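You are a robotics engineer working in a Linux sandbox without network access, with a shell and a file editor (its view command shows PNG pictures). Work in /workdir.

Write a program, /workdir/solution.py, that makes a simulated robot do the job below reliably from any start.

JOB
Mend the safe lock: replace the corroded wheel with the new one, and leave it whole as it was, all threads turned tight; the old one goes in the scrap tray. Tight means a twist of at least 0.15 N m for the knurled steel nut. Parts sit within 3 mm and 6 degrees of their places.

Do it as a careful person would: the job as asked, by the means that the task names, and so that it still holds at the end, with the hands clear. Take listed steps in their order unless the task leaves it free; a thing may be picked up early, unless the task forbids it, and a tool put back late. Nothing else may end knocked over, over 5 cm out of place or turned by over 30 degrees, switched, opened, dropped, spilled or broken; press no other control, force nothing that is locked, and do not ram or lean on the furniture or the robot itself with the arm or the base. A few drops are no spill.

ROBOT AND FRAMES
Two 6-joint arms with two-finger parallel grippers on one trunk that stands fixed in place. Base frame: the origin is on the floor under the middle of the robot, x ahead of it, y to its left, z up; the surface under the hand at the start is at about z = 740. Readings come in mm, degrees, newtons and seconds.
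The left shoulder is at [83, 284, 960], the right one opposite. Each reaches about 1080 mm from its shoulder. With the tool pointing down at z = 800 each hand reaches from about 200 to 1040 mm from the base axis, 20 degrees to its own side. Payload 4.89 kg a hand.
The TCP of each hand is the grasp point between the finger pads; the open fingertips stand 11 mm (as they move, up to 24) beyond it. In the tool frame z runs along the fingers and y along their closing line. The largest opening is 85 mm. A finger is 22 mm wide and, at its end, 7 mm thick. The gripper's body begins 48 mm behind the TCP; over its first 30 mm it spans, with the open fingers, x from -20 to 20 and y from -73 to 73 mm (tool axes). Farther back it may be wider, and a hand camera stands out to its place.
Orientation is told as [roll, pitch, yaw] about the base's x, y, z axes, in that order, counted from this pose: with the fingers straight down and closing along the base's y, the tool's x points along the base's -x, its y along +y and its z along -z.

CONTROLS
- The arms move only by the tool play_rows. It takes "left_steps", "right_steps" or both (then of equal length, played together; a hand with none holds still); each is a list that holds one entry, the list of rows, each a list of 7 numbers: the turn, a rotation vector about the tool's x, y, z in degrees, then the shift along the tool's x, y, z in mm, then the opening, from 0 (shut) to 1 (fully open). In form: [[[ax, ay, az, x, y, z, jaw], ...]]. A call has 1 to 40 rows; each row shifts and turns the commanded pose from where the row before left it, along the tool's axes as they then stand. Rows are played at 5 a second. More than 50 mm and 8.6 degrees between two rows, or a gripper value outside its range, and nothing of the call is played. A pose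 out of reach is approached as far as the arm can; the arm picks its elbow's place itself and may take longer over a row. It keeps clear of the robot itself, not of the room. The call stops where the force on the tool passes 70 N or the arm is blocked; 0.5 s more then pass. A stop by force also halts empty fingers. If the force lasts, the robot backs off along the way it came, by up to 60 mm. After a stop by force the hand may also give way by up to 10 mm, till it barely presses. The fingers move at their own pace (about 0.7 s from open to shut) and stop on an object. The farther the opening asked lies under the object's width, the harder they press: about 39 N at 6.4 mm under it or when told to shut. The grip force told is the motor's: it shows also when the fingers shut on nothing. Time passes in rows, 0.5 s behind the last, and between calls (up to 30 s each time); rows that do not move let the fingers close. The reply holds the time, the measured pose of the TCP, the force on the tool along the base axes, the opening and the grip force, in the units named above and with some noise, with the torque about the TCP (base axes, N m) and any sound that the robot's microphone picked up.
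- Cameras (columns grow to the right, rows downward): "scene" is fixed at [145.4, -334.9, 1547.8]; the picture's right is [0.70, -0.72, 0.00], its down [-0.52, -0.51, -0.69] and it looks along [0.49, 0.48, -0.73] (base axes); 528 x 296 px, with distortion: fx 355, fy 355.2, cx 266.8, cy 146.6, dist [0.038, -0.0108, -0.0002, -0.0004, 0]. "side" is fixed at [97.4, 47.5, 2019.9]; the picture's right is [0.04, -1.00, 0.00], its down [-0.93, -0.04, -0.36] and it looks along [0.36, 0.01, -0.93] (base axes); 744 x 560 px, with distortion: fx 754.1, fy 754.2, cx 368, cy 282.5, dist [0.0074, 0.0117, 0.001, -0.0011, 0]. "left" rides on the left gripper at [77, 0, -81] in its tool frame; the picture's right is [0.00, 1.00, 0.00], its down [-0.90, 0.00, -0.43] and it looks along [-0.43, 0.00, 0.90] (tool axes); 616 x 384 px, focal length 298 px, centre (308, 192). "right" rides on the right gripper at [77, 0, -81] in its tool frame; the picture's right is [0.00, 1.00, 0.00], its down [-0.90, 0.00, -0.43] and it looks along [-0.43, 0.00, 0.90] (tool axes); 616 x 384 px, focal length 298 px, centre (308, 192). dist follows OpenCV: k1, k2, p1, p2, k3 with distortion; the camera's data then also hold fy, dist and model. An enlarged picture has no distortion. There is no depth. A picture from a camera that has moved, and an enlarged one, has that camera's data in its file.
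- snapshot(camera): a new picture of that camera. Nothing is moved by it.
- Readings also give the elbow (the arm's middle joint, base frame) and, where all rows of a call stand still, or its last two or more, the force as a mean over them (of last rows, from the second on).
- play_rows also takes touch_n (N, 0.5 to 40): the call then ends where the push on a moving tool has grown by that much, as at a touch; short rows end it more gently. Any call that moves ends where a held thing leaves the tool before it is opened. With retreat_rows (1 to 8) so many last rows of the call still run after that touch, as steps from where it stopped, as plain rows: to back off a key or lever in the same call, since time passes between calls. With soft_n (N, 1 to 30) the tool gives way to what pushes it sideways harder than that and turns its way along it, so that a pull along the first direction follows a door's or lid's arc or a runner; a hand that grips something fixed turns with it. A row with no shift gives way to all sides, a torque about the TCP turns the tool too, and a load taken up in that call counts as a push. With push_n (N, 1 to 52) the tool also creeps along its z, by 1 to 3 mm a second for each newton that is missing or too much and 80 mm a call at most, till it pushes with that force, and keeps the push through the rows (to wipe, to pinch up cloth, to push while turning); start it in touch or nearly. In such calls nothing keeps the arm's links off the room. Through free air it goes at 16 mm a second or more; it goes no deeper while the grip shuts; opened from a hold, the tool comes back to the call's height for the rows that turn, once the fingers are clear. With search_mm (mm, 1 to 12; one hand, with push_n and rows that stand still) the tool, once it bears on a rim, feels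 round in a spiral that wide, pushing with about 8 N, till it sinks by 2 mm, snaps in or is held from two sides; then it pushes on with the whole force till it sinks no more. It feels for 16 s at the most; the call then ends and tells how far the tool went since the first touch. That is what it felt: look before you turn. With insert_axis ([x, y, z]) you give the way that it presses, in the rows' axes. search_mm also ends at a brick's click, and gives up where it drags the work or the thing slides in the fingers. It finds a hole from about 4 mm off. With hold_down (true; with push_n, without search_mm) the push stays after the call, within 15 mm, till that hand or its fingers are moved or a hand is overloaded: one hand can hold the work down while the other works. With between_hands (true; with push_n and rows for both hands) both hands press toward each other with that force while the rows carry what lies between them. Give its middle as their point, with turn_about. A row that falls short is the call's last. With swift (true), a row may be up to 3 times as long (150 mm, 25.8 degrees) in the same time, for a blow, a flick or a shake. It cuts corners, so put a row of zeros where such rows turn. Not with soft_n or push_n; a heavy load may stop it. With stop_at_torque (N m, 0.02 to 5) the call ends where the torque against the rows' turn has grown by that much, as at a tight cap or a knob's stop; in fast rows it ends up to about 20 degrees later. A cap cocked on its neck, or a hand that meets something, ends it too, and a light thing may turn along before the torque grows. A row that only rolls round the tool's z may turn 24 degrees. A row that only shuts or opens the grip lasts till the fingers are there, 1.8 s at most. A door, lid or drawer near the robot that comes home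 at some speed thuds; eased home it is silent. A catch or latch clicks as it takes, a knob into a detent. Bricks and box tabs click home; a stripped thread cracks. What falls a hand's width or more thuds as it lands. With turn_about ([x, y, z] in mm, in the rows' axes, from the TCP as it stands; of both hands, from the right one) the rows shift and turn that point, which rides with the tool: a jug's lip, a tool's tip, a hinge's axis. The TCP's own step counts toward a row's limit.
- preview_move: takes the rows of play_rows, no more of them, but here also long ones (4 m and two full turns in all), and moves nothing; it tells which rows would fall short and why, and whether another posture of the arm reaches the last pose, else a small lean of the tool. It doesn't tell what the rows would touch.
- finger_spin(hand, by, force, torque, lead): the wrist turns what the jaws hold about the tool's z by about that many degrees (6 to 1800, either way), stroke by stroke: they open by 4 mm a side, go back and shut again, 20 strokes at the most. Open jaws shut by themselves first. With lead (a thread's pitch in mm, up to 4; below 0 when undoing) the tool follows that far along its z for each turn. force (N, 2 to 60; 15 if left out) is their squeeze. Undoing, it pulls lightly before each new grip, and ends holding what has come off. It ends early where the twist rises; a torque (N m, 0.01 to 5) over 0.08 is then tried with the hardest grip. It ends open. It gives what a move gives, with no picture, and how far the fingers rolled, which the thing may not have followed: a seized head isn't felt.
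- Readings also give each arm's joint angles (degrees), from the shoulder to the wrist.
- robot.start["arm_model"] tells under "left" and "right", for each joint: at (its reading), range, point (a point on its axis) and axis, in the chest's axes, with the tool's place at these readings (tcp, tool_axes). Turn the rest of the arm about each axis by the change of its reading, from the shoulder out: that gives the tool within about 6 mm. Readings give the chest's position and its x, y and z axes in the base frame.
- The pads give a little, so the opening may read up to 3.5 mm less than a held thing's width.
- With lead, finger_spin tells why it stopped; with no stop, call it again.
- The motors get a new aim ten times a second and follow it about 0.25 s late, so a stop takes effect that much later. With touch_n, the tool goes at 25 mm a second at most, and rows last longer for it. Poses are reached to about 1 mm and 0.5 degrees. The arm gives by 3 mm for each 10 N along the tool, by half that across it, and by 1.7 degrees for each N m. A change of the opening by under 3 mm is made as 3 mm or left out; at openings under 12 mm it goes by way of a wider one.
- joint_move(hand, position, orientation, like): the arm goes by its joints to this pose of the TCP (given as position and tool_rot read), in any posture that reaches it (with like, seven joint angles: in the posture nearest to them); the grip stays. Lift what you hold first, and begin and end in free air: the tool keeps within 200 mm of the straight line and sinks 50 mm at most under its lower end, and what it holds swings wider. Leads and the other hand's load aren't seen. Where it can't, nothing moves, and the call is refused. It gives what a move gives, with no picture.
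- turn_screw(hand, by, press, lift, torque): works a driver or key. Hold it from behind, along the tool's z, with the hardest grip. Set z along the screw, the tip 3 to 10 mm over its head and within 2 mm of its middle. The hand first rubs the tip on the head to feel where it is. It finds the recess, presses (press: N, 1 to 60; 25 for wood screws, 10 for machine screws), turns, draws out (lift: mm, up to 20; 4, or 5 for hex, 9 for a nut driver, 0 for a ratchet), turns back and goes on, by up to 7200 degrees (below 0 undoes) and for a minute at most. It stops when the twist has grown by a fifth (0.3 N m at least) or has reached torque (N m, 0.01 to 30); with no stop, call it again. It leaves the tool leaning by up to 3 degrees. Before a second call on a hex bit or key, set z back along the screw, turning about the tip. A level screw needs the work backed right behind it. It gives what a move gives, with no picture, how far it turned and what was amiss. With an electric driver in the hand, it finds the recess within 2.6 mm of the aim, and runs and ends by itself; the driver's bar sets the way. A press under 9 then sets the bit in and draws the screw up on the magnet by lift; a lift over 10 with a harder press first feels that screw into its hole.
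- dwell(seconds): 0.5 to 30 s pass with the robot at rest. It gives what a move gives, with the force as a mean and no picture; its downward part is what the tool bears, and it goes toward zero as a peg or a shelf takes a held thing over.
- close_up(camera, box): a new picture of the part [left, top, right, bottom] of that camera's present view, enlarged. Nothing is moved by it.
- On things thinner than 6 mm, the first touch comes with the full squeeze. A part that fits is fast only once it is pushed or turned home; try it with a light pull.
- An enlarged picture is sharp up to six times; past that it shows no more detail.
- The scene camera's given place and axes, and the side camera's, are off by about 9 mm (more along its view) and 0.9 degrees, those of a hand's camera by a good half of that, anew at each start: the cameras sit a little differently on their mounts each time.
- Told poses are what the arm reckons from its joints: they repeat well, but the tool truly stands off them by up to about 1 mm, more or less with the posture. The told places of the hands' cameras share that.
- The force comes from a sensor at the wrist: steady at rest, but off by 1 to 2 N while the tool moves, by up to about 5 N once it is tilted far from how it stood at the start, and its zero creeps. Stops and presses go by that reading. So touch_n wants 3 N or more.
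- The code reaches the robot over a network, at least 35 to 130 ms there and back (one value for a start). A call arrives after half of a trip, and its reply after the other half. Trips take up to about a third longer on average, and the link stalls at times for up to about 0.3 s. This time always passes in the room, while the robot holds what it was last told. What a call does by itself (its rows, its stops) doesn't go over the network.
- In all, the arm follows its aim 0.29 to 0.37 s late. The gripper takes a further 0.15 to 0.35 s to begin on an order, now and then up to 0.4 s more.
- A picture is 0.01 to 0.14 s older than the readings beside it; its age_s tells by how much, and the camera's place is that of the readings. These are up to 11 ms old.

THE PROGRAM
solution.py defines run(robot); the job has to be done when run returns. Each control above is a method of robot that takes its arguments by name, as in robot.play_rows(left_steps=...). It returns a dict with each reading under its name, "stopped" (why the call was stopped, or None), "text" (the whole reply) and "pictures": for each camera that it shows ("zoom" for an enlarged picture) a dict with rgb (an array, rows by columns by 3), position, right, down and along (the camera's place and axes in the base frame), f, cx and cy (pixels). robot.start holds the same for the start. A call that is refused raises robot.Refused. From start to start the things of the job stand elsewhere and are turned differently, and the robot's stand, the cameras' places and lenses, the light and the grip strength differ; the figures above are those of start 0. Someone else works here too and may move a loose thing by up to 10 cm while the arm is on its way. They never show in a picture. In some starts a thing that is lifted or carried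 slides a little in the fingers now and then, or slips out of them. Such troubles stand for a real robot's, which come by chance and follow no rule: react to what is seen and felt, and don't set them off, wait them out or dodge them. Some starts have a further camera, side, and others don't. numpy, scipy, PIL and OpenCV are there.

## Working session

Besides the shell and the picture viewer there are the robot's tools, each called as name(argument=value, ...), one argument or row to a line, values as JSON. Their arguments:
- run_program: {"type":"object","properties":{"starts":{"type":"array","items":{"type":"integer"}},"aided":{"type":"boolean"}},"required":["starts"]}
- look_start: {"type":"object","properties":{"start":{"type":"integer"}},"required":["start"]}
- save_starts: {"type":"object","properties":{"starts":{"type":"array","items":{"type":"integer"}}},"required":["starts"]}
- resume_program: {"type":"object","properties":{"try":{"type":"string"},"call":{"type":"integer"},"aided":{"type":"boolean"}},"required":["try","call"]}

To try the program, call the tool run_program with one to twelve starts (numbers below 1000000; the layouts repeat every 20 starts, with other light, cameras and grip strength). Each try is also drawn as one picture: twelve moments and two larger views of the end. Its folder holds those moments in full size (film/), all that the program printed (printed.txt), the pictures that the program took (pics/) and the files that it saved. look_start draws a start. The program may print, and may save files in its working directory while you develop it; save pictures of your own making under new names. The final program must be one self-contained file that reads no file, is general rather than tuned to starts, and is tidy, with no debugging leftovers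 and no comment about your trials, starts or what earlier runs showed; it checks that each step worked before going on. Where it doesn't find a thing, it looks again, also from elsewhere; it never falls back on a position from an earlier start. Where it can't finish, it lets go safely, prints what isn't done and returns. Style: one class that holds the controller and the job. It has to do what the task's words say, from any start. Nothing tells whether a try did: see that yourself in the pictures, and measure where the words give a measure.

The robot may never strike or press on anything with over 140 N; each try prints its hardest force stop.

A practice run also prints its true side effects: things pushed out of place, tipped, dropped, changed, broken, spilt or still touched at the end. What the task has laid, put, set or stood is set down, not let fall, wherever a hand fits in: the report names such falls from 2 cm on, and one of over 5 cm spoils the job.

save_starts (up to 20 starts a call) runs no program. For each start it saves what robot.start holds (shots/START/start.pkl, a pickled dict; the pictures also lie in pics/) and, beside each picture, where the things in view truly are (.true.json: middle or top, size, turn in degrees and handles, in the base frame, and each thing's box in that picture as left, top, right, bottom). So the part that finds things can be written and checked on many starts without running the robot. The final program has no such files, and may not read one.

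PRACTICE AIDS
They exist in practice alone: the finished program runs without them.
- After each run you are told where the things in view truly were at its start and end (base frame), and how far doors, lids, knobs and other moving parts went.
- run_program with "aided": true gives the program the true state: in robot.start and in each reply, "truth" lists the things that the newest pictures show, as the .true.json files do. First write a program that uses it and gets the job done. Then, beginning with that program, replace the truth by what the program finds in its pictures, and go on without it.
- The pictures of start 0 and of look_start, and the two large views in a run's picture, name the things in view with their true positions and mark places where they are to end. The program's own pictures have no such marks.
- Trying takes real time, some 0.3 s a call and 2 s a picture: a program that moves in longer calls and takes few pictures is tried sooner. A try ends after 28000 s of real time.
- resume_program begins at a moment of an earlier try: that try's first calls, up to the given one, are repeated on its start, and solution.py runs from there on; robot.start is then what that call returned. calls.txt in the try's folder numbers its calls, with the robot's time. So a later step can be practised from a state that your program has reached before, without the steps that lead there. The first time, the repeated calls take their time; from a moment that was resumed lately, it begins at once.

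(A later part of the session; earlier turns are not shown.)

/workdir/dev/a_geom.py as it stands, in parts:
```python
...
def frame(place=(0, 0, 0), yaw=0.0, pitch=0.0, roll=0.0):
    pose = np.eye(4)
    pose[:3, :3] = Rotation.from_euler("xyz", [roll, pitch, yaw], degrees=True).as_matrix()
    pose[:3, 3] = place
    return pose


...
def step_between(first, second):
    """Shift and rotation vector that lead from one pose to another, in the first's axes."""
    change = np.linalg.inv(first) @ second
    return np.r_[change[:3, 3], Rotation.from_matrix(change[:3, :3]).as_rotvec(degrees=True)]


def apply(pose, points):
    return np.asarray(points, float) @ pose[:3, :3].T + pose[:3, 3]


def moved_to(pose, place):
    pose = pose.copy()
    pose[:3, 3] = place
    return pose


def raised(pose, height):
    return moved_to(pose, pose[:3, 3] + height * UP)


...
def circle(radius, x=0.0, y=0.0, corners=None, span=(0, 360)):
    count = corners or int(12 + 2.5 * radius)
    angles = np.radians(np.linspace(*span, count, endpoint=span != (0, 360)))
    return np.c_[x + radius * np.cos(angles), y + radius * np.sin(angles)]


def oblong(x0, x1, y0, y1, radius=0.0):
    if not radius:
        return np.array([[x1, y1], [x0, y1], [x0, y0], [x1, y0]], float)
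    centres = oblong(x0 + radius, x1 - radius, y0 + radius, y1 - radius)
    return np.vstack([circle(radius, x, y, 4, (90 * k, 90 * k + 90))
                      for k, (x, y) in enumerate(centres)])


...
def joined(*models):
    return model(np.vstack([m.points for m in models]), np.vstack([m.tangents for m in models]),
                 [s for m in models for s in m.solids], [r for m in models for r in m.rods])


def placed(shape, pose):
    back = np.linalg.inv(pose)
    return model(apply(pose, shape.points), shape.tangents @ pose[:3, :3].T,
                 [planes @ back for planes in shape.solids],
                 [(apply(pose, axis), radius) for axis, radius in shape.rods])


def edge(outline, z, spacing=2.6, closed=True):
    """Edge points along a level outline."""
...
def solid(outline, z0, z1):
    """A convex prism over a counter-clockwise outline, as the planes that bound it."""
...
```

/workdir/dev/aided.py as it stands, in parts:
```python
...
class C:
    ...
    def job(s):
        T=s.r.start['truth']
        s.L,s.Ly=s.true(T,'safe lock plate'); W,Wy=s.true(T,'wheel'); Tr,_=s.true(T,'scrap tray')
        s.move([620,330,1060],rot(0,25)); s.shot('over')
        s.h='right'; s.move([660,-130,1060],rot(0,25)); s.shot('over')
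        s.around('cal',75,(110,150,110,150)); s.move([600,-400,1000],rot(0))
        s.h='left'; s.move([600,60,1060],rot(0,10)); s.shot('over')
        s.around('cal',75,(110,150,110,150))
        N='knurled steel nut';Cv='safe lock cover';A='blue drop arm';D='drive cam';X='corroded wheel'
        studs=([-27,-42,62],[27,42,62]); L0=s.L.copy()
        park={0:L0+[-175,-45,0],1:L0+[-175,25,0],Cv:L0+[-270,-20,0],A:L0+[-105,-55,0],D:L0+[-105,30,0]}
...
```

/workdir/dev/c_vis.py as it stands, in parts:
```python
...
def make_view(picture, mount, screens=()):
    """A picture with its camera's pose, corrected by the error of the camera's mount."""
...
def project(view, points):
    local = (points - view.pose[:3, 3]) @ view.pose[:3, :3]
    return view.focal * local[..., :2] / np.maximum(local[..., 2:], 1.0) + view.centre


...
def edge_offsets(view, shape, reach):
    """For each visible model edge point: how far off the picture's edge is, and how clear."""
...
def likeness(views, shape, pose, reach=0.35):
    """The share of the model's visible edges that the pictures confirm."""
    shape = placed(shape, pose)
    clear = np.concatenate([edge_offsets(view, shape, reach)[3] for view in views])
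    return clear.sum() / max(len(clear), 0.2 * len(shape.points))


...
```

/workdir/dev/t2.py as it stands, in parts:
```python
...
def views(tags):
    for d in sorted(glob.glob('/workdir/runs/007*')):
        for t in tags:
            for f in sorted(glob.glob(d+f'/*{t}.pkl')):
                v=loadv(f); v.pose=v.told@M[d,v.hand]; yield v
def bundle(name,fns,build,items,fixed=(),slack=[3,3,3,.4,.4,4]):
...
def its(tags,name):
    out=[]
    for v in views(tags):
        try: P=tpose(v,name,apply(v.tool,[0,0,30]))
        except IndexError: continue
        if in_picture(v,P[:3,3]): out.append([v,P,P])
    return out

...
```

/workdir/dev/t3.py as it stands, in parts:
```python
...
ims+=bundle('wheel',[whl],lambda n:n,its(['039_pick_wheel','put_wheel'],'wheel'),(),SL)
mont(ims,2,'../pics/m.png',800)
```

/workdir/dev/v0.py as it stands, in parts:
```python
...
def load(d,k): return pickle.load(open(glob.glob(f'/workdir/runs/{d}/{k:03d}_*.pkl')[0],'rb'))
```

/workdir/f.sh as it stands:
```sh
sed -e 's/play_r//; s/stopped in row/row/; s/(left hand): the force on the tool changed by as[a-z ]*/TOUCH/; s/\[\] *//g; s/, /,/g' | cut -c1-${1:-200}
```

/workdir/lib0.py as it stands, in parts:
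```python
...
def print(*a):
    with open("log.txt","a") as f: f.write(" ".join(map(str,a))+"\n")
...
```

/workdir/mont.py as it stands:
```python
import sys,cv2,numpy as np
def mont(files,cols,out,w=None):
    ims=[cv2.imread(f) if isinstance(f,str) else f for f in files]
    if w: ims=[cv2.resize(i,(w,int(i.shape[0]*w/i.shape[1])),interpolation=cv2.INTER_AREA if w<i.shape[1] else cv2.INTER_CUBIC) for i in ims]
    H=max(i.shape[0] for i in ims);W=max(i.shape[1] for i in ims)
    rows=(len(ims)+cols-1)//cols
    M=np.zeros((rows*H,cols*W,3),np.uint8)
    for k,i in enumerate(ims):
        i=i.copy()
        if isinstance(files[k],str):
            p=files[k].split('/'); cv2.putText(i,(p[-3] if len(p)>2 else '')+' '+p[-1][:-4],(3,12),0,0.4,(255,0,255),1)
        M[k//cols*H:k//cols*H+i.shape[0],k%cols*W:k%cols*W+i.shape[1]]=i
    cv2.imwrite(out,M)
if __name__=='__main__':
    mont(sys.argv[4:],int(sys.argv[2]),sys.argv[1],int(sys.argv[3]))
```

View /workdir/pics/m.png

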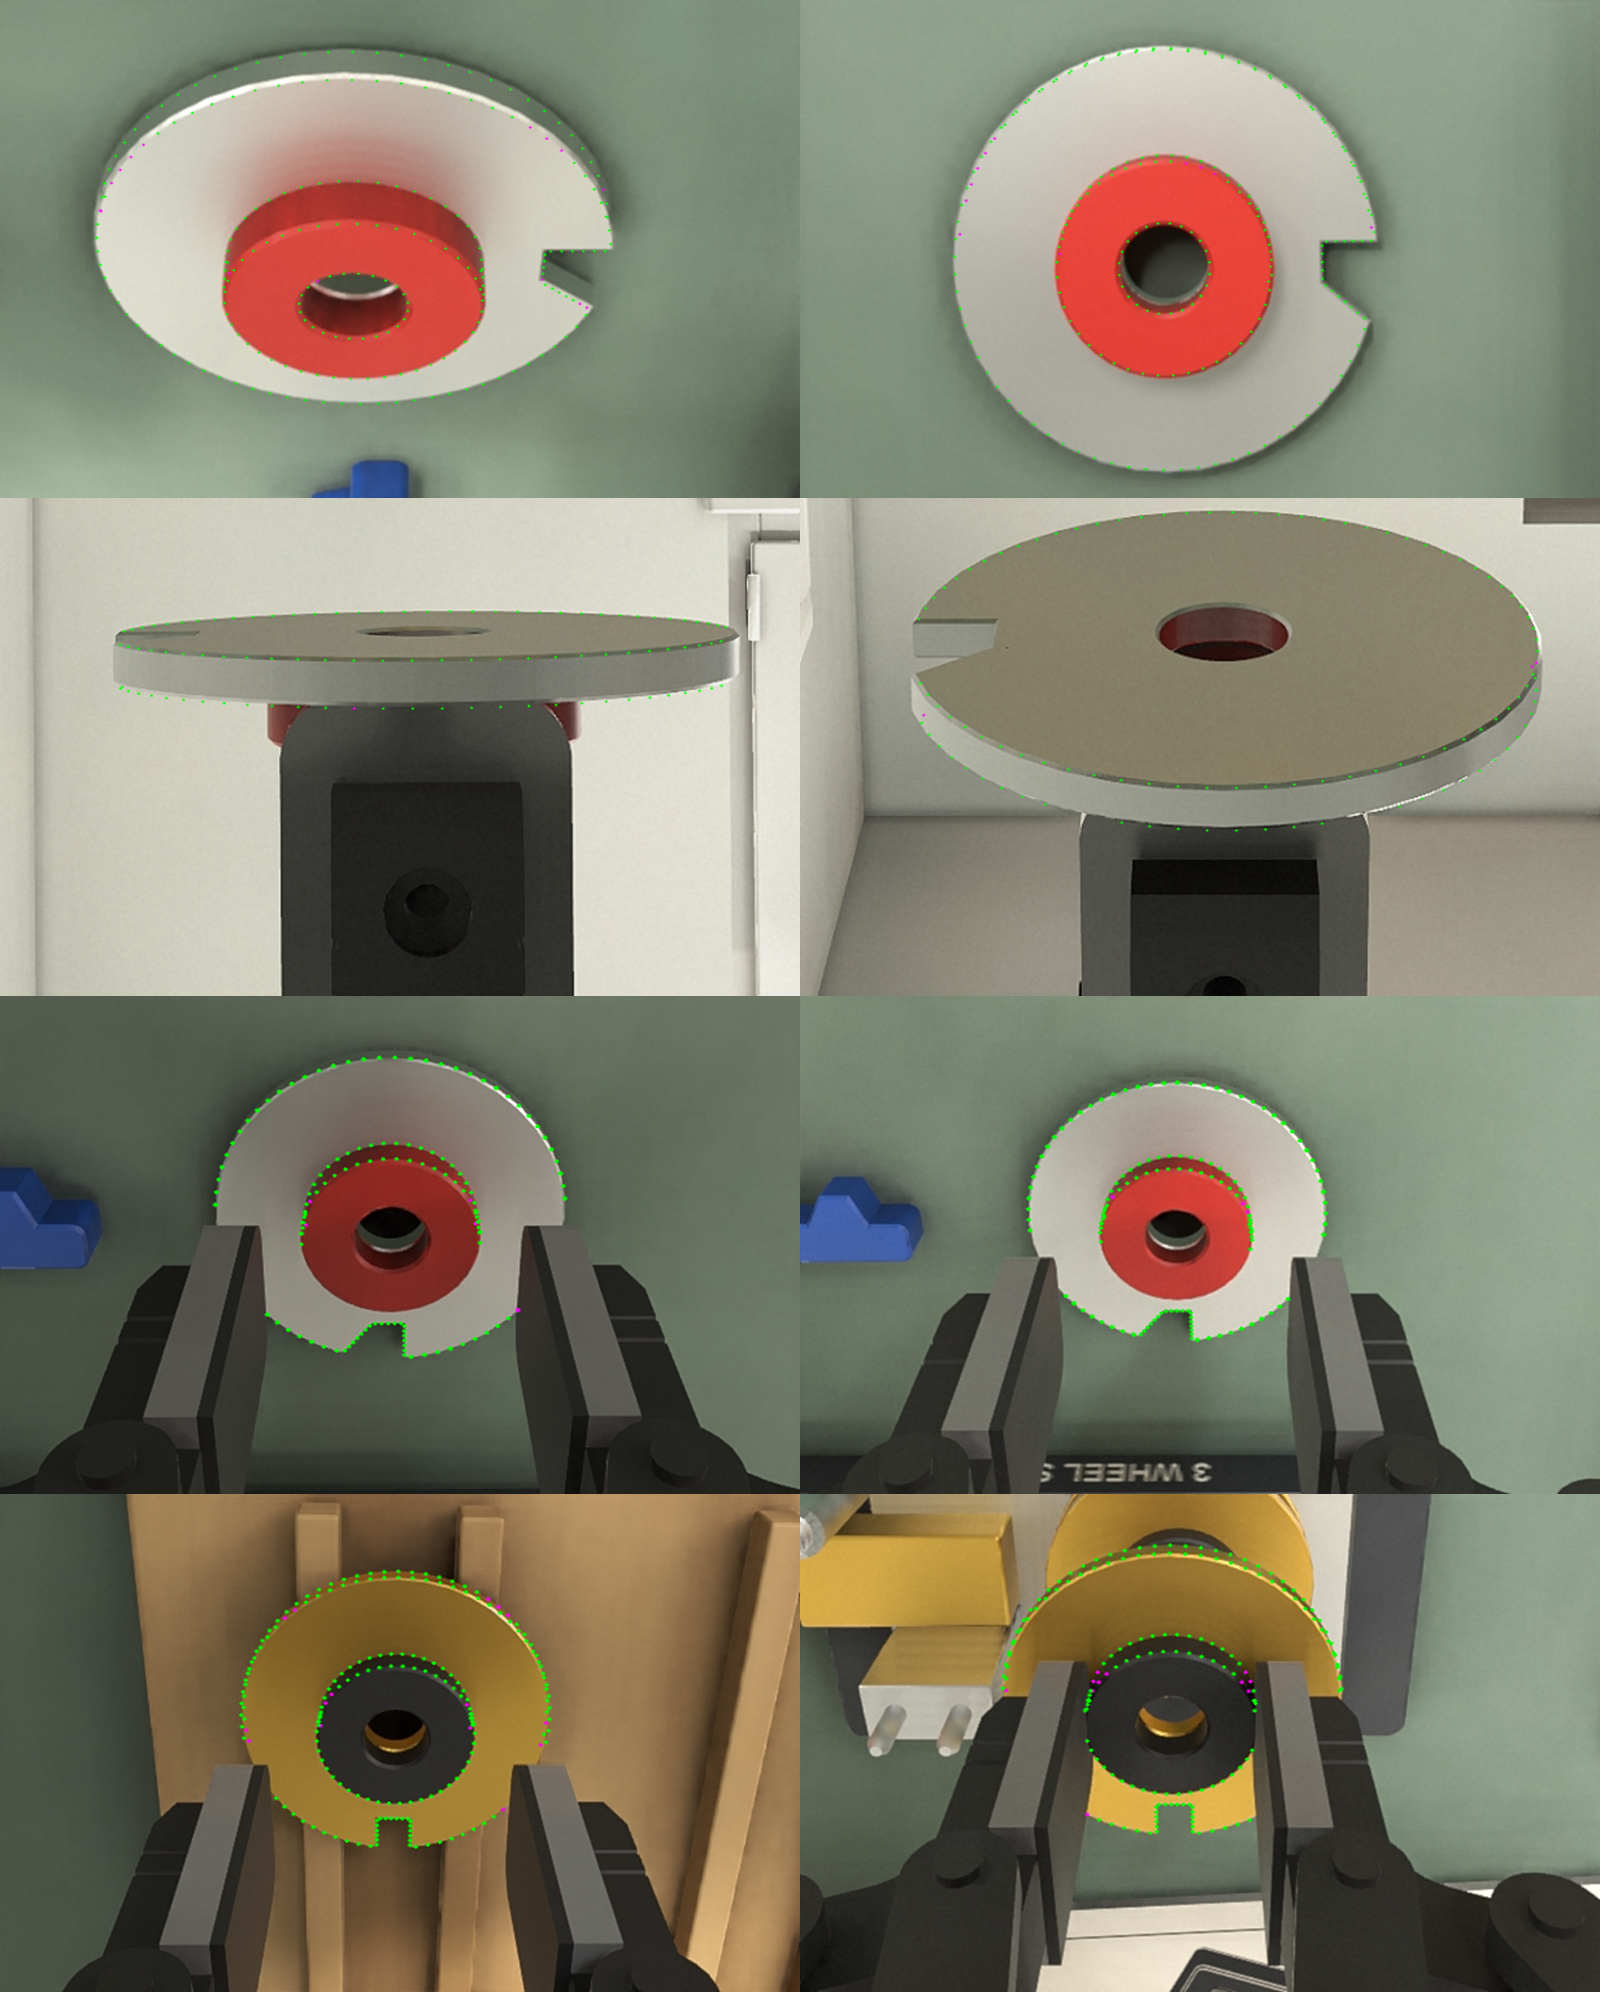

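```bash
cd /workdir; python - <<'E'
import pickle,pprint
s=pickle.load(open('shots/0/start.pkl','rb'))
print(s.keys()); pprint.pprint(s['arm_model'],width=200,compact=True)
E
cat runs/007*/log.txt | grep -o "\['[^]]*'\]" | sed 's/[0-9.]\+/N/g' | sort | uniq -c | sort -rn | head -20; grep -h -B6 -A2 "LOST" runs/007*/log.txt | sh f.sh 170
```

```text
dict_keys(['stopped', 'text', 'time_s', 'left_position', 'left_tool_rot', 'left_contact_force', 'left_ft_torque', 'left_gripper_width', 'left_grip_force', 'left_joint angles', 'left_elbow', 'right_position', 'right_tool_rot', 'right_contact_force', 'right_ft_torque', 'right_gripper_width', 'right_grip_force', 'right_joint angles', 'right_elbow', 'chest position', 'chest axes', 'pictures', 'arm_model'])
{'left': {'at': [-9.62, 9.56, 0.01, 87.36, 96.94, 89.95, -9.61],
          'axis': [[0.0, 0.0, -1.0], [-0.1671, 0.9859, 0.0], [0.0, 0.0, 0.0], [-0.1671, 0.9859, 0.0], [0.1671, -0.9859, 0.0], [0.9859, 0.1671, 0.0003], [-0.0005, 0.0009, 1.0]],
          'point': [[60.0, 420.0, 0.0], [83.1, 283.9, 0.0], [83.1, 283.9, 0.0], [130.7, 424.9, 419.1], [514.4, 489.9, 371.9], [535.6, 364.7, 371.9], [634.3, 381.3, 271.9]],
          'range': [[-170.0, 170.0], [-95.0, 112.0], [0.0, 0.0], [2.0, 164.0], [-66.0, 273.0], [-170.0, 170.0], [-175.0, 175.0]],
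          'slides': [False, False, False, False, False, False, False],
          'tcp': [634.3, 381.2, 129.9],
          'tool_axes': [[-1.0, -0.0001, -0.0005], [-0.0001, 1.0, -0.0009], [0.0005, -0.0009, -1.0]]},
 'right': {'at': [3.91, 14.84, 0.0, 82.29, 97.04, 90.02, 3.87],
           'axis': [[0.0, 0.0, 1.0], [-0.0681, 0.9977, 0.0], [0.0, 0.0, 0.0], [-0.0681, 0.9977, 0.0], [0.0681, -0.9977, 0.0], [-0.9977, -0.0681, 0.0016], [-0.0016, -0.0004, -1.0]],
           'point': [[60.0, -420.0, 0.0], [50.6, -282.3, 0.0], [50.6, -282.3, 0.0], [168.1, -405.6, 410.8], [556.2, -379.1, 362.2], [547.5, -252.4, 362.2], [647.1, -245.6, 262.0]],
           'range': [[-170.0, 170.0], [-95.0, 112.0], [0.0, 0.0], [2.0, 164.0], [-66.0, 273.0], [-170.0, 170.0], [-175.0, 175.0]],
           'slides': [False, False, False, False, False, False, False],
           'tcp': [646.9, -245.7, 120.0],
           'tool_axes': [[-1.0, -0.0007, 0.0016], [-0.0007, 1.0, -0.0004], [-0.0016, -0.0004, -1.0]]}}
     82 ['stopped in row N (left hand): the force on the tool changed by as much']
     18 ['stopped in row N (left hand): the force on the tool changed by as muc']
     11 ['stopped in row N (right hand): the force on the tool changed by as muc']
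      6 ['stopped in row N (left hand): the torque grew by the amount asked; th']
      3 ['stopped in row N (left hand): the held thing left the tool; the comman']
      3 ['fingers rolled: N', 'strokes: N', 'stopped: the twist at the wrist rose to the torque asked for']
      2 ['fingers rolled: N', 'strokes: N', 'stopped: the jaws are shut, and hold nothing']
      1 ['yaw']
      1 ['stopped in row N (left hand): the torque grew by the amount asked; the']
    {} t 205.0 [662.2,62.0,850.4] [0.1,-0.2,145.2] F [-0.1,0.0,-0.1] T [-0.02,0.01,-0.01] w 22.0 38.4 
    {} t 207.1 [662.3,61.9,850.4] [-0.1,0.1,0.3] F [0.6,0.0,-0.5] T [0.0,0.11,0.01] w 22.0 38.6 
LAY knurled steel nut
    {} t 208.1 [662.3,61.9,850.3] [0.0,0.1,0.4] F [0.3,-0.1,-0.5] T [0.01,0.07,0.02] w 22.0 38.6 
shot 16 held_nut [('steel nut',[662.0,62.0,829.0],-85.0,0)]
    {} t 209.9 [508.7,49.7,850.6] [0.0,0.0,-0.1] F [0.7,0.3,0.3] T [-0.05,0.12,0.01] w 0.0 31.8 ['row 5 (left hand): the held thing left the tool; the comman'] 
LOST
shot 17 lost 
    {} t 211.8 [509.3,49.9,850.8] [-0.1,0.1,-0.1] F [0.4,0.0,0.0] T [0.02,0.08,0.0] w 0.0 31.4 
--
shot 57 pick_nut [('steel nut',[560.0,-55.0,746.0],-77.0,0)]
    {} t 414.2 [561.7,-55.0,780.1] [-0.1,0.2,0.1] F [0.2,-0.6,0.1] T [0.06,0.0,0.01] w 34.3 0.1 
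    {'touch_n': 5} t 415.6 [561.8,-55.1,766.1] [-0.1,0.2,0.1] F [-0.4,-0.2,0.5] T [0.02,-0.08,0.02] w 34.3 0.2 
    {} t 417.1 [561.7,-55.1,765.9] [-0.1,0.2,0.1] F [-0.4,-0.2,0.5] T [0.02,-0.09,0.01] w 21.1 19.8 
PUT knurled steel nut
    {} t 418.3 [561.5,-55.0,803.8] [-0.2,0.2,0.1] F [-0.2,-0.1,-0.1] T [0.04,-0.02,0.01] w 0.0 14.6 ['row 5 (left hand): the held thing left the tool; the comman'] 
LOST
shot 58 lost 
    {} t 420.0 [561.6,-55.0,803.6] [-0.1,0.2,0.1] F [0.0,0.1,0.0] T [0.0,0.01,0.01] w 0.0 15.0 
--
    {} t 117.7 [707.3,-72.7,850.5] [0.3,-0.1,137.2] F [-0.4,0.1,-0.4] T [-0.02,-0.06,-0.01] w 21.1 41.5 
    {} t 119.7 [707.3,-72.8,850.1] [0.2,0.0,0.1] F [-0.7,0.0,-1.2] T [0.0,-0.1,-0.01] w 21.1 41.4 
LAY knurled steel nut
    {} t 120.6 [707.3,-72.7,850.1] [0.2,0.0,0.1] F [-1.2,0.1,-0.9] T [-0.01,-0.18,-0.01] w 21.1 42.0 
shot 13 held_nut [('steel nut',[708.0,-72.0,828.0],-77.0,0)]
    {} t 122.2 [560.0,-74.8,850.8] [0.1,-0.1,-0.3] F [-0.7,0.3,0.0] T [-0.02,-0.09,-0.01] w 0.0 30.1 ['row 4 (left hand): the held thing left the tool; the comman'] 
LOST
shot 14 lost 
    {} t 124.0 [559.9,-74.9,850.9] [0.1,-0.1,-0.3] F [-0.7,0.5,0.0] T [-0.05,-0.11,-0.01] w 0.0 29.7 
```

```bash
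cd /workdir; awk '/PUT knurled/{c++} c==1' runs/007_start4/log.txt | sh f.sh 190 | head -36; grep -h "finger" runs/00[2-6]*/printed.txt | head -5 | cut -c1-600
```

```text
PUT knurled steel nut
    {} t 437.6 [458.5,46.7,850.8] [0.0,0.1,-0.7] F [0.1,-0.3,-0.9] T [0.04,0.04,-0.01] w 21.8 41.4 
    {} t 441.3 [660.6,60.9,850.4] [0.2,0.1,119.5] F [-0.1,0.0,-0.8] T [-0.01,0.01,0.01] w 21.8 41.6 
    {} t 442.3 [660.2,60.7,845.2] [0.2,0.2,119.5] F [0.1,-0.2,-0.4] T [0.04,0.02,0.0] w 21.8 41.9 
shot 57 target_nut [('wheel',[635.0,34.0,768.0],-90.0,0),('wheel',[634.0,34.0,777.0],-89.0,0),('drive cam',[634.0,34.0,786.0],-89.0,0),(' drop arm',[650.0,1.0,790.0],-91.0,1),('ock cover',[6
shot 58 put_nut [('steel nut',[659.0,63.0,825.0],34.0,0)]
inhand [ -1.2   2.3 -27.2] 124.0
SLID
    {} t 443.4 [661.2,59.2,843.1] [0.2,0.2,119.4] F [-0.4,-0.1,-0.4] T [0.01,-0.04,-0.02] w 21.8 42.3 
    {'touch_n': 6} t 445.5 [661.9,59.4,835.5] [0.2,0.2,119.5] F [0.1,0.1,0.9] T [0.01,-0.02,0.0] w 21.8 42.0 ['row 7 TOUCH'] 
depth left 6.2999999999999545
    {'push_n': 5} t 449.6 [664.1,58.2,834.5] [-0.1,0.2,164.5] F [6.8,1.9,4.1] T [0.14,-0.14,0.0] w 21.8 41.5 
    {'touch_n': 6} t 451.4 [661.8,58.7,834.6] [-0.1,0.1,164.3] F [2.9,1.2,-4.2] T [0.09,-0.17,-0.01] w 21.8 41.8 
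    {} t 457.4 [661.5,58.0,836.8] [0.5,0.0,145.0] F [-1.3,-2.2,0.2] T [-0.04,0.06,0.01] w 21.8 41.8 
    {'stop_at_torque': 0.1} t 460.9 [663.5,59.1,835.6] [0.0,0.2,175.2] F [5.7,-1.2,0.3] T [-0.09,-0.1,0.02] w 21.8 41.7 
    {} t 466.7 [661.3,58.9,834.9] [0.0,0.0,144.8] F [0.9,1.0,-0.1] T [0.04,0.0,0.0] w 21.8 41.9 
    {'stop_at_torque': 0.1} t 470.2 [661.6,59.1,834.1] [-0.1,-0.1,174.7] F [-0.9,0.0,-0.2] T [0.02,-0.02,0.01] w 21.8 41.6 
    {} t 475.7 [661.8,58.9,833.8] [0.2,0.0,145.1] F [-0.3,0.2,0.4] T [0.03,-0.04,0.02] w 21.4 41.4 
    {'stop_at_torque': 0.1} t 479.3 [661.7,59.1,832.7] [-0.2,0.0,174.9] F [1.9,1.2,1.3] T [0.06,-0.02,0.01] w 21.4 41.8 
    {} t 484.6 [661.7,58.8,832.4] [0.4,-0.1,144.9] F [-0.1,-0.1,-0.3] T [0.0,-0.01,0.01] w 21.4 41.8 
    {'stop_at_torque': 0.1} t 491.1 [661.9,58.9,831.5] [-0.1,-0.2,174.8] F [3.3,2.5,-0.1] T [-0.09,0.03,0.02] w 21.4 41.8 
    {} t 496.3 [661.6,58.6,832.0] [0.1,0.0,145.0] F [1.0,1.2,0.1] T [0.0,0.02,0.02] w 21.4 41.9 
    {'stop_at_torque': 0.1} t 502.6 [661.7,58.8,831.1] [-0.1,-0.1,175.2] F [0.2,-2.1,-0.2] T [0.1,-0.06,-0.01] w 21.4 41.7 
    {} t 507.8 [661.5,58.8,832.1] [0.1,0.0,145.0] F [0.0,0.5,0.3] T [0.0,-0.03,0.02] w 21.4 42.1 
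    {'stop_at_torque': 0.1} t 512.1 [661.2,59.1,831.6] [-0.1,0.3,-56.8] F [0.2,-1.0,-0.3] T [0.01,0.02,-0.22] w 21.1 42.1 ['row 19 (left hand): the torque grew by the amount asked; th'] 
    {} t 513.5 [661.1,59.2,831.6] [-0.1,0.3,-56.3] F [1.3,-1.2,-0.2] T [-0.11,-0.06,-0.03] w 21.1 42.2 
shot 59 seated [('steel nut',[661.0,59.0,809.0],19.0,0)]
    {} t 516.6 [661.2,59.0,831.6] [0.3,0.1,39.9] F [0.0,-0.1,-0.4] T [0.01,0.01,0.0] w 30.4 0.1 
    {} t 518.3 [661.3,58.9,831.8] [0.3,0.1,39.8] F [-0.9,-0.3,0.5] T [-0.1,-0.13,-0.05] w 21.4 41.5 
    {} t 519.9 [661.3,58.9,831.8] [0.2,0.1,36.2] F [0.5,-0.2,-0.3] T [-0.03,-0.06,0.11] w 21.1 41.3 
    {} t 521.4 [661.3,58.9,831.8] [0.2,0.1,32.6] F [-0.3,0.2,-0.5] T [0.0,-0.09,0.16] w 21.1 42.0 
    {} t 522.9 [661.4,59.0,831.7] [0.2,0.1,28.3] F [-1.2,-0.4,-0.4] T [-0.01,-0.09,0.22] w 21.4 41.8 
    {} t 524.5 [661.4,59.0,831.7] [0.2,0.1,24.5] F [-0.2,-0.1,-0.6] T [0.18,-0.08,0.18] w 21.4 41.3 
    {} t 526.0 [661.4,59.0,831.7] [0.2,0.1,20.5] F [-0.9,-0.2,0.3] T [-0.05,-0.06,0.26] w 21.4 41.8 
    {} t 527.6 [661.4,59.0,831.7] [0.2,0.1,16.3] F [-1.0,-0.5,-0.4] T [-0.03,-0.11,0.21] w 21.8 41.2 
    {} t 529.1 [661.4,59.0,831.7] [0.2,0.0,12.5] F [0.3,-0.6,0.0] T [0.05,-0.09,0.12] w 21.8 41.5 
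fingers rolled: -360.0
['fingers rolled: -840.0', 'strokes: 6']
['fingers rolled: -720.0', 'strokes: 5']
['fingers rolled: -360.0', 'strokes: 3', 'stopped: it has come off its thread and is still held']
```

```bash
cd /workdir/dev; cat > t4.py <<'E'
src=open('t2.py').read(); exec(src[:src.index('ims=[]')])
def tray(hx=59.8,hy=49.8,r=12,ix=57,iy=47,ir=9,fx=55,fy=45,fr=7,bx=59,by=49):
    return joined(edge(oblong(-hx,hx,-hy,hy,r),23.7),edge(oblong(-ix,ix,-iy,iy,ir),23.7),edge(oblong(-fx,fx,-fy,fy,fr),3.5),edge(oblong(-bx,bx,-by,by,r),0.3),
      solid(oblong(-59,59,-49,49,12),0,3.5),solid(oblong(57,60,-47,47),0,23.7),solid(oblong(-60,-57,-47,47),0,23.7),solid(oblong(-57,57,47,50),0,23.7),solid(oblong(-57,57,-50,-47),0,23.7))
it=its(['_tray','intray'],'scrap tray')
for e in it: e[1]=e[2]=e[1]@frame(yaw=90)
ims=bundle('tray',[tray],lambda n:n,it,(),[3,3,0,.1,.1,3])
ims+=[it[1][0].rgb[:,:,::-1].astype(np.uint8)]
for v in list(views(['laid_wheel']))[:1]: ims.append(v.rgb[:,:,::-1].astype(np.uint8))
mont(ims,2,'../pics/m.png',900)
E
python t4.py
```

```text
tray 12 [0.56 0.57 0.6 ] hx=59.76 hy=50.08 r=10.34 ix=57.19 iy=47.07 ir=8.13 fx=53.06 fy=44.41 fr=6.75 bx=59.44 by=49.44
   err med [0.12 0.45 0.   0.44 0.21 0.16] sd [0.59 0.24 0.   0.54 0.16 0.3 ]
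```

View /workdir/pics/m.png

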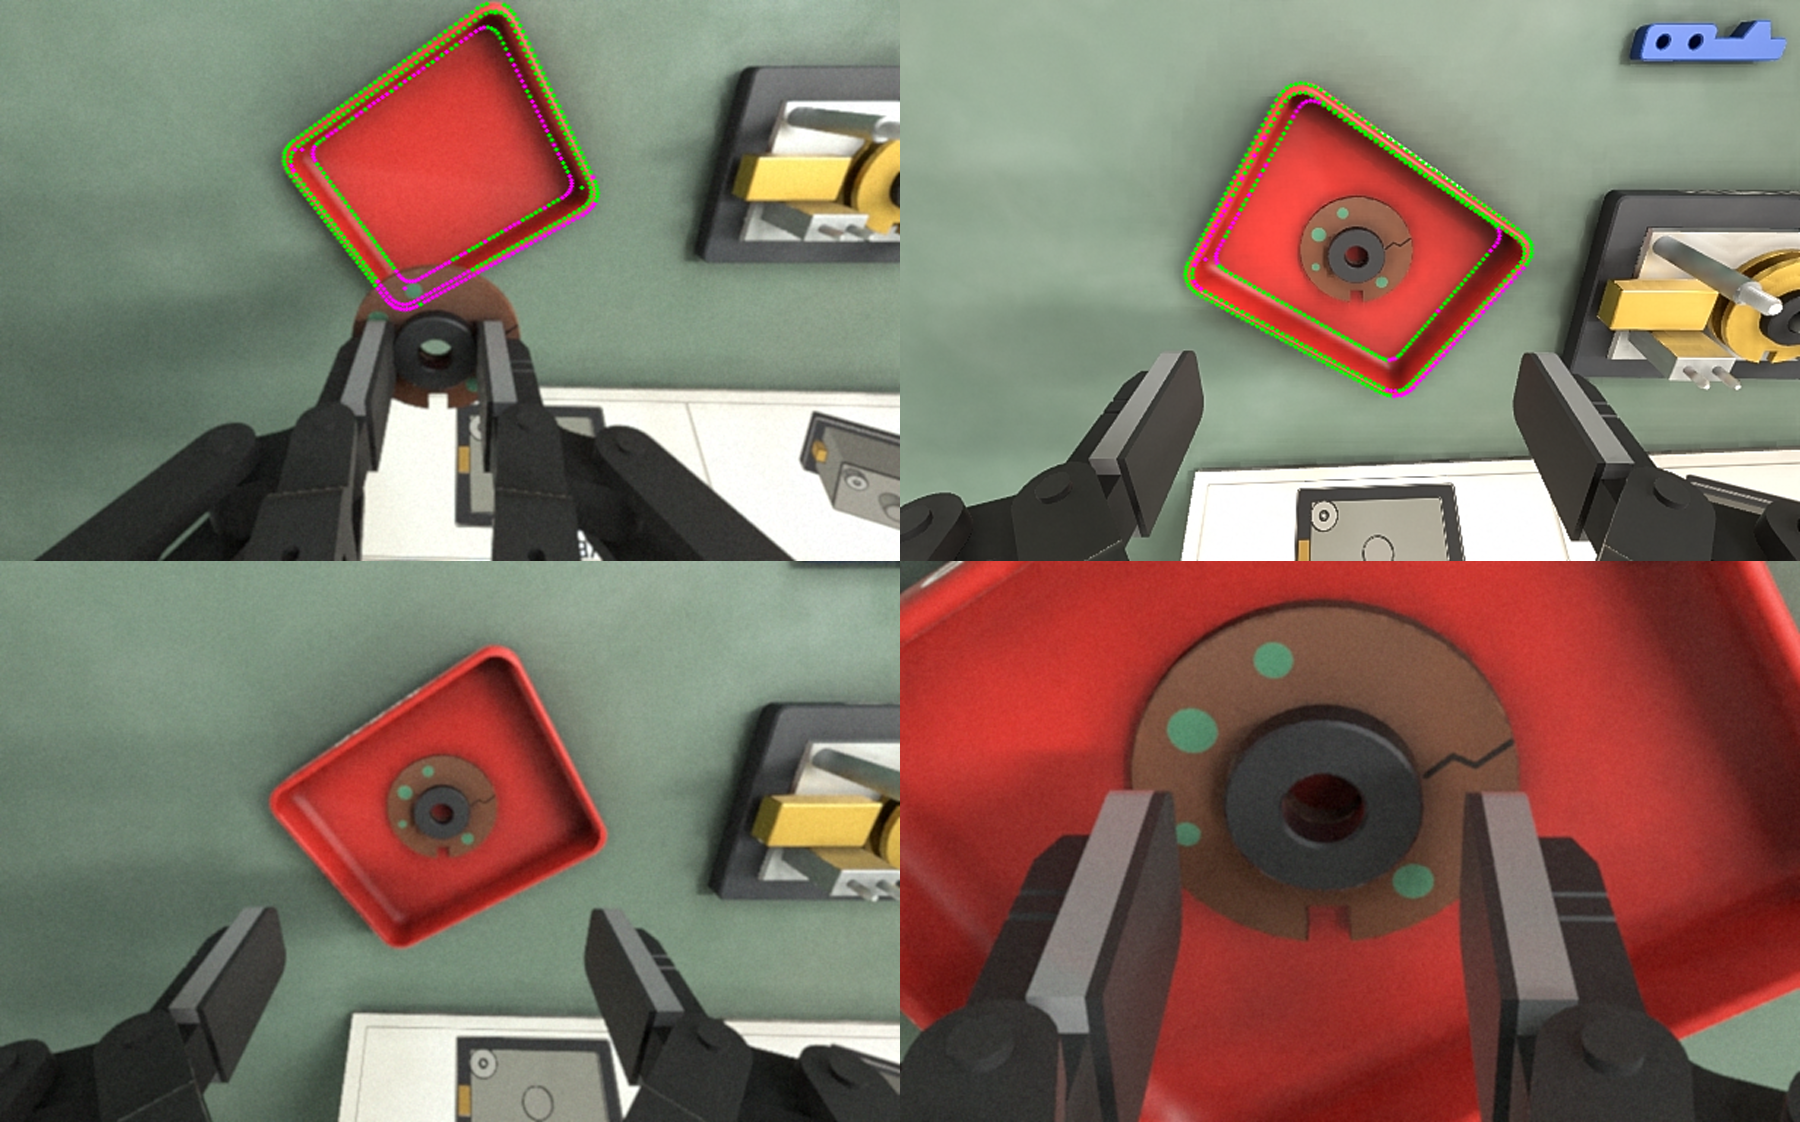

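```bash
cd /workdir/dev; cat > b_shapes.py <<'E'

# ---------------------------------------------------------------- the things of the job
# Each has its origin in its underside. The lock's bolt points along -y.

STUDS = ((-27, -42), (27, 42))
POST = (0, 14)
PINS = (16, -32)
KNOB_TOP = 76.0
TRAY_FLOOR = 3.5
TINTS = {"steel": (170, 172, 165), "brass": (200, 160, 55), "rust": (120, 78, 56),
         "blue": (50, 85, 170), "red": (210, 55, 48)}


def lock_shape():
    pieces = [edge(oblong(-47.6, 47.6, -64.6, 64.6, 5), 11.7),
              edge(oblong(-48, 48, -65, 65, 5), 0.4), solid(oblong(-48, 48, -65, 65, 5), 0, 11.9),
              rod(5, 15, 51, *POST), edge(circle(3.3, *POST, 20), 55)]
    for outline, top in ((oblong(-33.4, 33.4, -48.4, 48.4), 15), (oblong(-11, 11, -62, -20), 26.3),
                         (oblong(10, 22, -44, -20), 45.6)):
        pieces += [edge(outline, top), solid(outline, 12, top)]
    for stud in STUDS:
        pieces += [rod(4.5, 15, 58, *stud), edge(circle(4.5, *stud, 12), 59.5),
                   rod(3, 59, 68, *stud), edge(circle(2.1, *stud, 16), 71)]
    for y in (PINS[1] - 6, PINS[1] + 6):
        pieces += [rod(2, 46, 54, PINS[0], y, 1.3), edge(circle(1.1, PINS[0], y, 10), 56.8)]
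    return joined(*pieces)


def cover_shape():
    wall = oblong(-37.85, 37.85, -52.85, 52.85, 3)
    return joined(edge(wall, 49.6), edge(wall, 0), solid(wall, 0, 49.8), rod(12, 50, 62.7),
                  *[edge(circle(radius), z) for radius, z in ((12, 50), (12, 62.7), (11, 64))],
                  *[edge(circle(3.7, *stud), 50) for stud in STUDS])


def nut_shape():
    rings = ((10.4, 13), (3.8, 13), (10.8, 4), (6.3, 0), (3.6, 0))
    return joined(*[edge(circle(radius), z) for radius, z in rings], rod(6.3, 0, 3.5),
                  rod(10.9, 4, 12.4, spacing=1.3), solid(circle(10.4, corners=12), 12, 13))


def notch_shape(corners):
    return joined(*[edge(np.array(corners), z, 1.1, False) for z in (0.1, 3.35)],
                  solid(circle(26, corners=24, span=(8, 341))[:12], 0, 3.5),
                  solid(oblong(-17, corners[1][0], -17, 17), 0, 3.5))


def wheel_shape(notch):
    last, first = (np.degrees(np.arctan2(y, x)) for x, y in (notch[0], notch[-1]))
    rim = circle(25.95, span=(first, 360 + last))
    rings = ((12.93, 8.8), (13, 3.5), (5.45, 8.9), (5.45, 0.1))
    return joined(*[edge(rim, z, closed=False) for z in (0.2, 3.3)], notch_shape(notch),
                  *[edge(circle(radius), z) for radius, z in rings], rod(13, 3.5, 9))


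def arm_shape():
    outline = np.array([[4.5, -13], [6.1, -11.4], [6.1, 38.8], [5.1, 39.8], [-0.45, 39.8],
                        [-1.45, 38.8], [-1.45, 33.1], [-6.9, 30.8], [-6.9, 25.8], [-1.45, 22.7],
                        [-1.45, 12.8], [-4.3, 12.8], [-5.9, 11.2], [-5.9, -11.4], [-4.3, -13]])
    outline -= [0.1, 0]
    return joined(edge(outline, 7.7, 1.6), edge(outline, 0.25, 1.6),
                  *[edge(circle(2.35, 0, y), z) for y in (-6, 6) for z in (0.2, 7.8)],
                  solid(oblong(-6, 6, -13, 12.8, 2), 0, 7.9), solid(outline[6:10], 0, 7.9),
                  solid(oblong(-1.55, 6, 10, 39.8), 0, 7.9))


def tray_shape():
    outside = oblong(-59.8, 59.8, -49.9, 49.9, 10)
    walls = ((57, 60, -44, 44), (-60, -57, -44, 44), (-54, 54, 47, 50), (-54, 54, -50, -47))
    return joined(edge(outside, 23.3), edge(oblong(-57, 57, -47, 47, 8), 23.7, 5),
                  *[solid(oblong(*wall), 0, 23.3) for wall in walls])


def finger_length(opening):
    """How far the fingertips stand beyond the TCP."""
    return np.interp(opening, [0, 24.5, 40.3, 56.5, 70.6, 85], [24.2, 24.2, 22.7, 19.9, 16.2, 11])


def gripper_shape(opening):
    """The hand, with z from the TCP toward the wrist and the camera on the -x side."""
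    tip, gap = -finger_length(opening), opening / 2
    finger = joined(solid(oblong(-12, 12, gap - 0.3, gap + 8.5), tip - 1, tip + 38),
                    solid(oblong(-9, 9, gap + 7, gap + 17), tip + 7, tip + 45),
                    solid(oblong(-15, 15, gap + 1, gap + 26), tip + 36, 60))
    return joined(finger, placed(finger, frame(yaw=180)), solid(oblong(-21, 21, -73, 73), 40, 80))
E
python - <<'E'
s=open('b_shapes.py').read()
a=s.index('def notch_shape'); b=s.index('def wheel_shape')
s=s[:a]+'''def notch_shape(corners):
    return joined(*[edge(np.array(corners), z, 1.1, False) for z in (0.15, 3.35)],
                  solid(circle(26, corners=24), 0, 3.5))


'''+s[b:]
s=s.replace('KNOB_TOP =','''WHEEL_NOTCH = ((25.8, -2.95), (19.5, -2.95), (19.5, 2.95), (25.8, 2.95))
CAM_NOTCH = ((24.8, -7.8), (19.1, -3.1), (19.1, 2.0), (25.9, 2.0))
KNOB_TOP =''')
open('b_shapes.py','w').write(s)
E
cat > common.py <<'E'
import pickle,glob,sys,time,os
sys.path.append('/workdir')
from mont import mont
np.set_printoptions(precision=2,suppress=True,linewidth=150)
FL=np.diag([-1.,1,-1,1])
M=pickle.load(open('/workdir/dev/mounts.pkl','rb'))
def loadv(f,mount=None):
    s=pickle.load(open(f,'rb')); T=np.eye(4); T[:3,:3]=s['R']; T[:3,3]=s['p']; T=raised(T@FL,-740)
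    if mount is None: mount=M[os.path.dirname(f),s['hand']]
    pic=dict(s['pic']); pic['position']=np.array(pic['position'])-[0,0,740]
    v=make_view(pic,mount,placed(gripper_shape(s['w']),T).solids); v.tool=T; v.truth=s['truth']; v.hand=s['hand']; v.file=f
    return v
def views(tags):
    for d in sorted(glob.glob('/workdir/runs/007*')):
        for t in tags:
            for f in sorted(glob.glob(d+f'/*{t}.pkl')): yield loadv(f)
def tpose(v,name,near=None):
    c=[t for t in v.truth if t['name']==name]
    if near is not None: c.sort(key=lambda t:np.linalg.norm(np.array(t['centre'])-[0,0,740]-near))
    t=c[0]; P=frame([*t['centre'][:2],t['foot_top_z'][0]-740],t['yaw']+90)
    return P@frame([.5,-13.4,0]) if 'arm' in name else P@frame(yaw=90) if 'tray' in name else P
def draw(v,shape,pose,text='',k=1):
    im=cv2.resize(v.rgb[:,:,::-1].astype(np.uint8),None,fx=k,fy=k,interpolation=cv2.INTER_CUBIC)
    p,a,o,c=edge_offsets(v,placed(shape,pose),.35)
    for q,w in zip((project(v,p)+.5)*k-.5,c): cv2.circle(im,(int(q[0]*16),int(q[1]*16)),18,(0,255,0) if w>.4 else (255,0,255),-1,cv2.LINE_AA,4)
    cv2.putText(im,text,(4,16),0,.5,(255,255,255),1); return im
E
cat > t5.py <<'E'
for f in('a_geom','b_shapes','c_vis','common'): exec(open(f'/workdir/dev/{f}.py').read())
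ims=[]
for name,S,tags in (('knurled steel nut',nut_shape(),['laid_nut','held_nut','put_nut']),('drive cam',wheel_shape(CAM_NOTCH),['laid_cam','pick_cam','held_cam','put_cam']),
   ('wheel',wheel_shape(WHEEL_NOTCH),['039_pick_wheel','put_wheel']),('corroded wheel',wheel_shape(WHEEL_NOTCH),['030_pick_wheel','laid_wheel']),('blue drop arm',arm_shape(),['laid_arm','pick_arm','held_arm','put_arm']),('safe lock cover',cover_shape(),['laid_cover','pick_cover','put_cover'])):
    for tag in tags:
        E=[];L=[]
        for v in views([tag]):
            try: P=tpose(v,name,apply(v.tool,[0,0,-30]))
            except IndexError: continue
            Q=fit([v],S,P,[3,3,3,3,3,4]); d=step_between(v.tool,moved_to(v.tool,Q[:3,3]))-step_between(v.tool,moved_to(v.tool,P[:3,3])); d[3:]=Rotation.from_matrix(v.tool[:3,:3].T@Q[:3,:3]@P[:3,:3].T@v.tool[:3,:3]).as_rotvec(degrees=True)
            E.append(d); L.append(likeness([v],S,Q))
        print(name,tag,len(E),'med',np.median(E,0),'sd',np.std(E,0),np.percentile(L,[0,50]))
        ims.append(draw(v,S,Q,tag))
mont(ims,4,'../pics/m.png',480)
E
python t5.py
```

```text
knurled steel nut laid_nut 13 med [-0.66  0.18  0.52  0.04  0.27 -0.  ] sd [0.46 0.35 0.16 0.38 0.15 0.  ] [0.69 0.77]
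knurled steel nut held_nut 15 med [-0.09 -0.   -0.24 -0.09 -0.42  0.  ] sd [0.35 0.46 0.42 0.24 0.17 0.  ] [0.78 0.83]
knurled steel nut put_nut 10 med [ 0.03  0.06 -0.29 -0.12 -0.39  0.  ] sd [0.28 0.43 0.25 0.61 0.29 0.  ] [0.   0.87]
drive cam laid_cam 6 med [ 0.7  -0.27 -1.56  0.04 -0.29  0.59] sd [0.21 0.18 0.07 0.05 0.18 0.4 ] [0.81 0.82]
drive cam pick_cam 12 med [ 0.63 -0.15 -1.65  0.01 -0.42  0.37] sd [0.24 0.33 0.2  0.09 0.25 0.45] [0.8  0.82]
drive cam held_cam 6 med [ 0.84  0.27 -1.75  0.07 -0.46  0.71] sd [0.43 0.39 0.37 0.11 0.23 0.56] [0.79 0.8 ]
drive cam put_cam 6 med [ 1.16  0.19 -2.12  0.07 -0.73  0.39] sd [0.45 0.42 0.52 0.16 0.24 0.38] [0.77 0.79]
wheel 039_pick_wheel 6 med [ 0.37 -0.04 -1.61 -0.16 -0.41  0.41] sd [0.32 0.43 0.13 0.08 0.15 0.4 ] [0.8 0.8]
wheel put_wheel 6 med [ 1.07 -0.02 -2.11 -0.29 -0.9   0.25] sd [0.31 0.29 0.52 0.16 0.15 0.51] [0.77 0.78]
corroded wheel 030_pick_wheel 6 med [ 0.02 -0.38 -1.06 -0.14 -0.04  0.59] sd [0.28 0.41 0.17 0.15 0.15 0.36] [0.69 0.76]
corroded wheel laid_wheel 6 med [ 0.28 -0.2  -1.66 -0.11 -0.44  0.36] sd [0.3  0.39 0.11 0.12 0.06 0.37] [0.71 0.79]
blue drop arm laid_arm 6 med [ 0.27  0.23 -0.63  0.3   0.14  0.22] sd [0.47 0.58 0.39 0.93 0.42 0.27] [0.83 0.87]
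blue drop arm pick_arm 13 med [ 0.47  0.29 -0.32  0.13 -0.23  0.16] sd [0.54 0.61 0.66 1.12 0.51 0.27] [0.   0.81]
blue drop arm held_arm 6 med [ 0.8   0.1  -0.89  0.1  -1.07  0.52] sd [0.69 0.43 0.44 0.46 0.47 0.6 ] [0.73 0.76]
blue drop arm put_arm 6 med [ 0.85  0.24 -1.35  0.14 -0.27  0.48] sd [0.31 0.45 0.24 0.3  0.26 0.3 ] [0.75 0.77]
safe lock cover laid_cover 6 med [ 0.12  0.17 -0.21  0.05 -0.12  0.14] sd [0.22 0.27 0.23 0.1  0.15 0.31] [0.65 0.69]
safe lock cover pick_cover 12 med [-0.24  0.14 -0.06  0.15  0.03  0.19] sd [0.35 0.35 0.23 0.06 0.15 0.33] [0.67 0.74]
safe lock cover put_cover 6 med [-0.16 -0.01  0.06  0.03  0.22  0.18] sd [0.17 0.29 0.18 0.09 0.15 0.37] [0.64 0.68]
```

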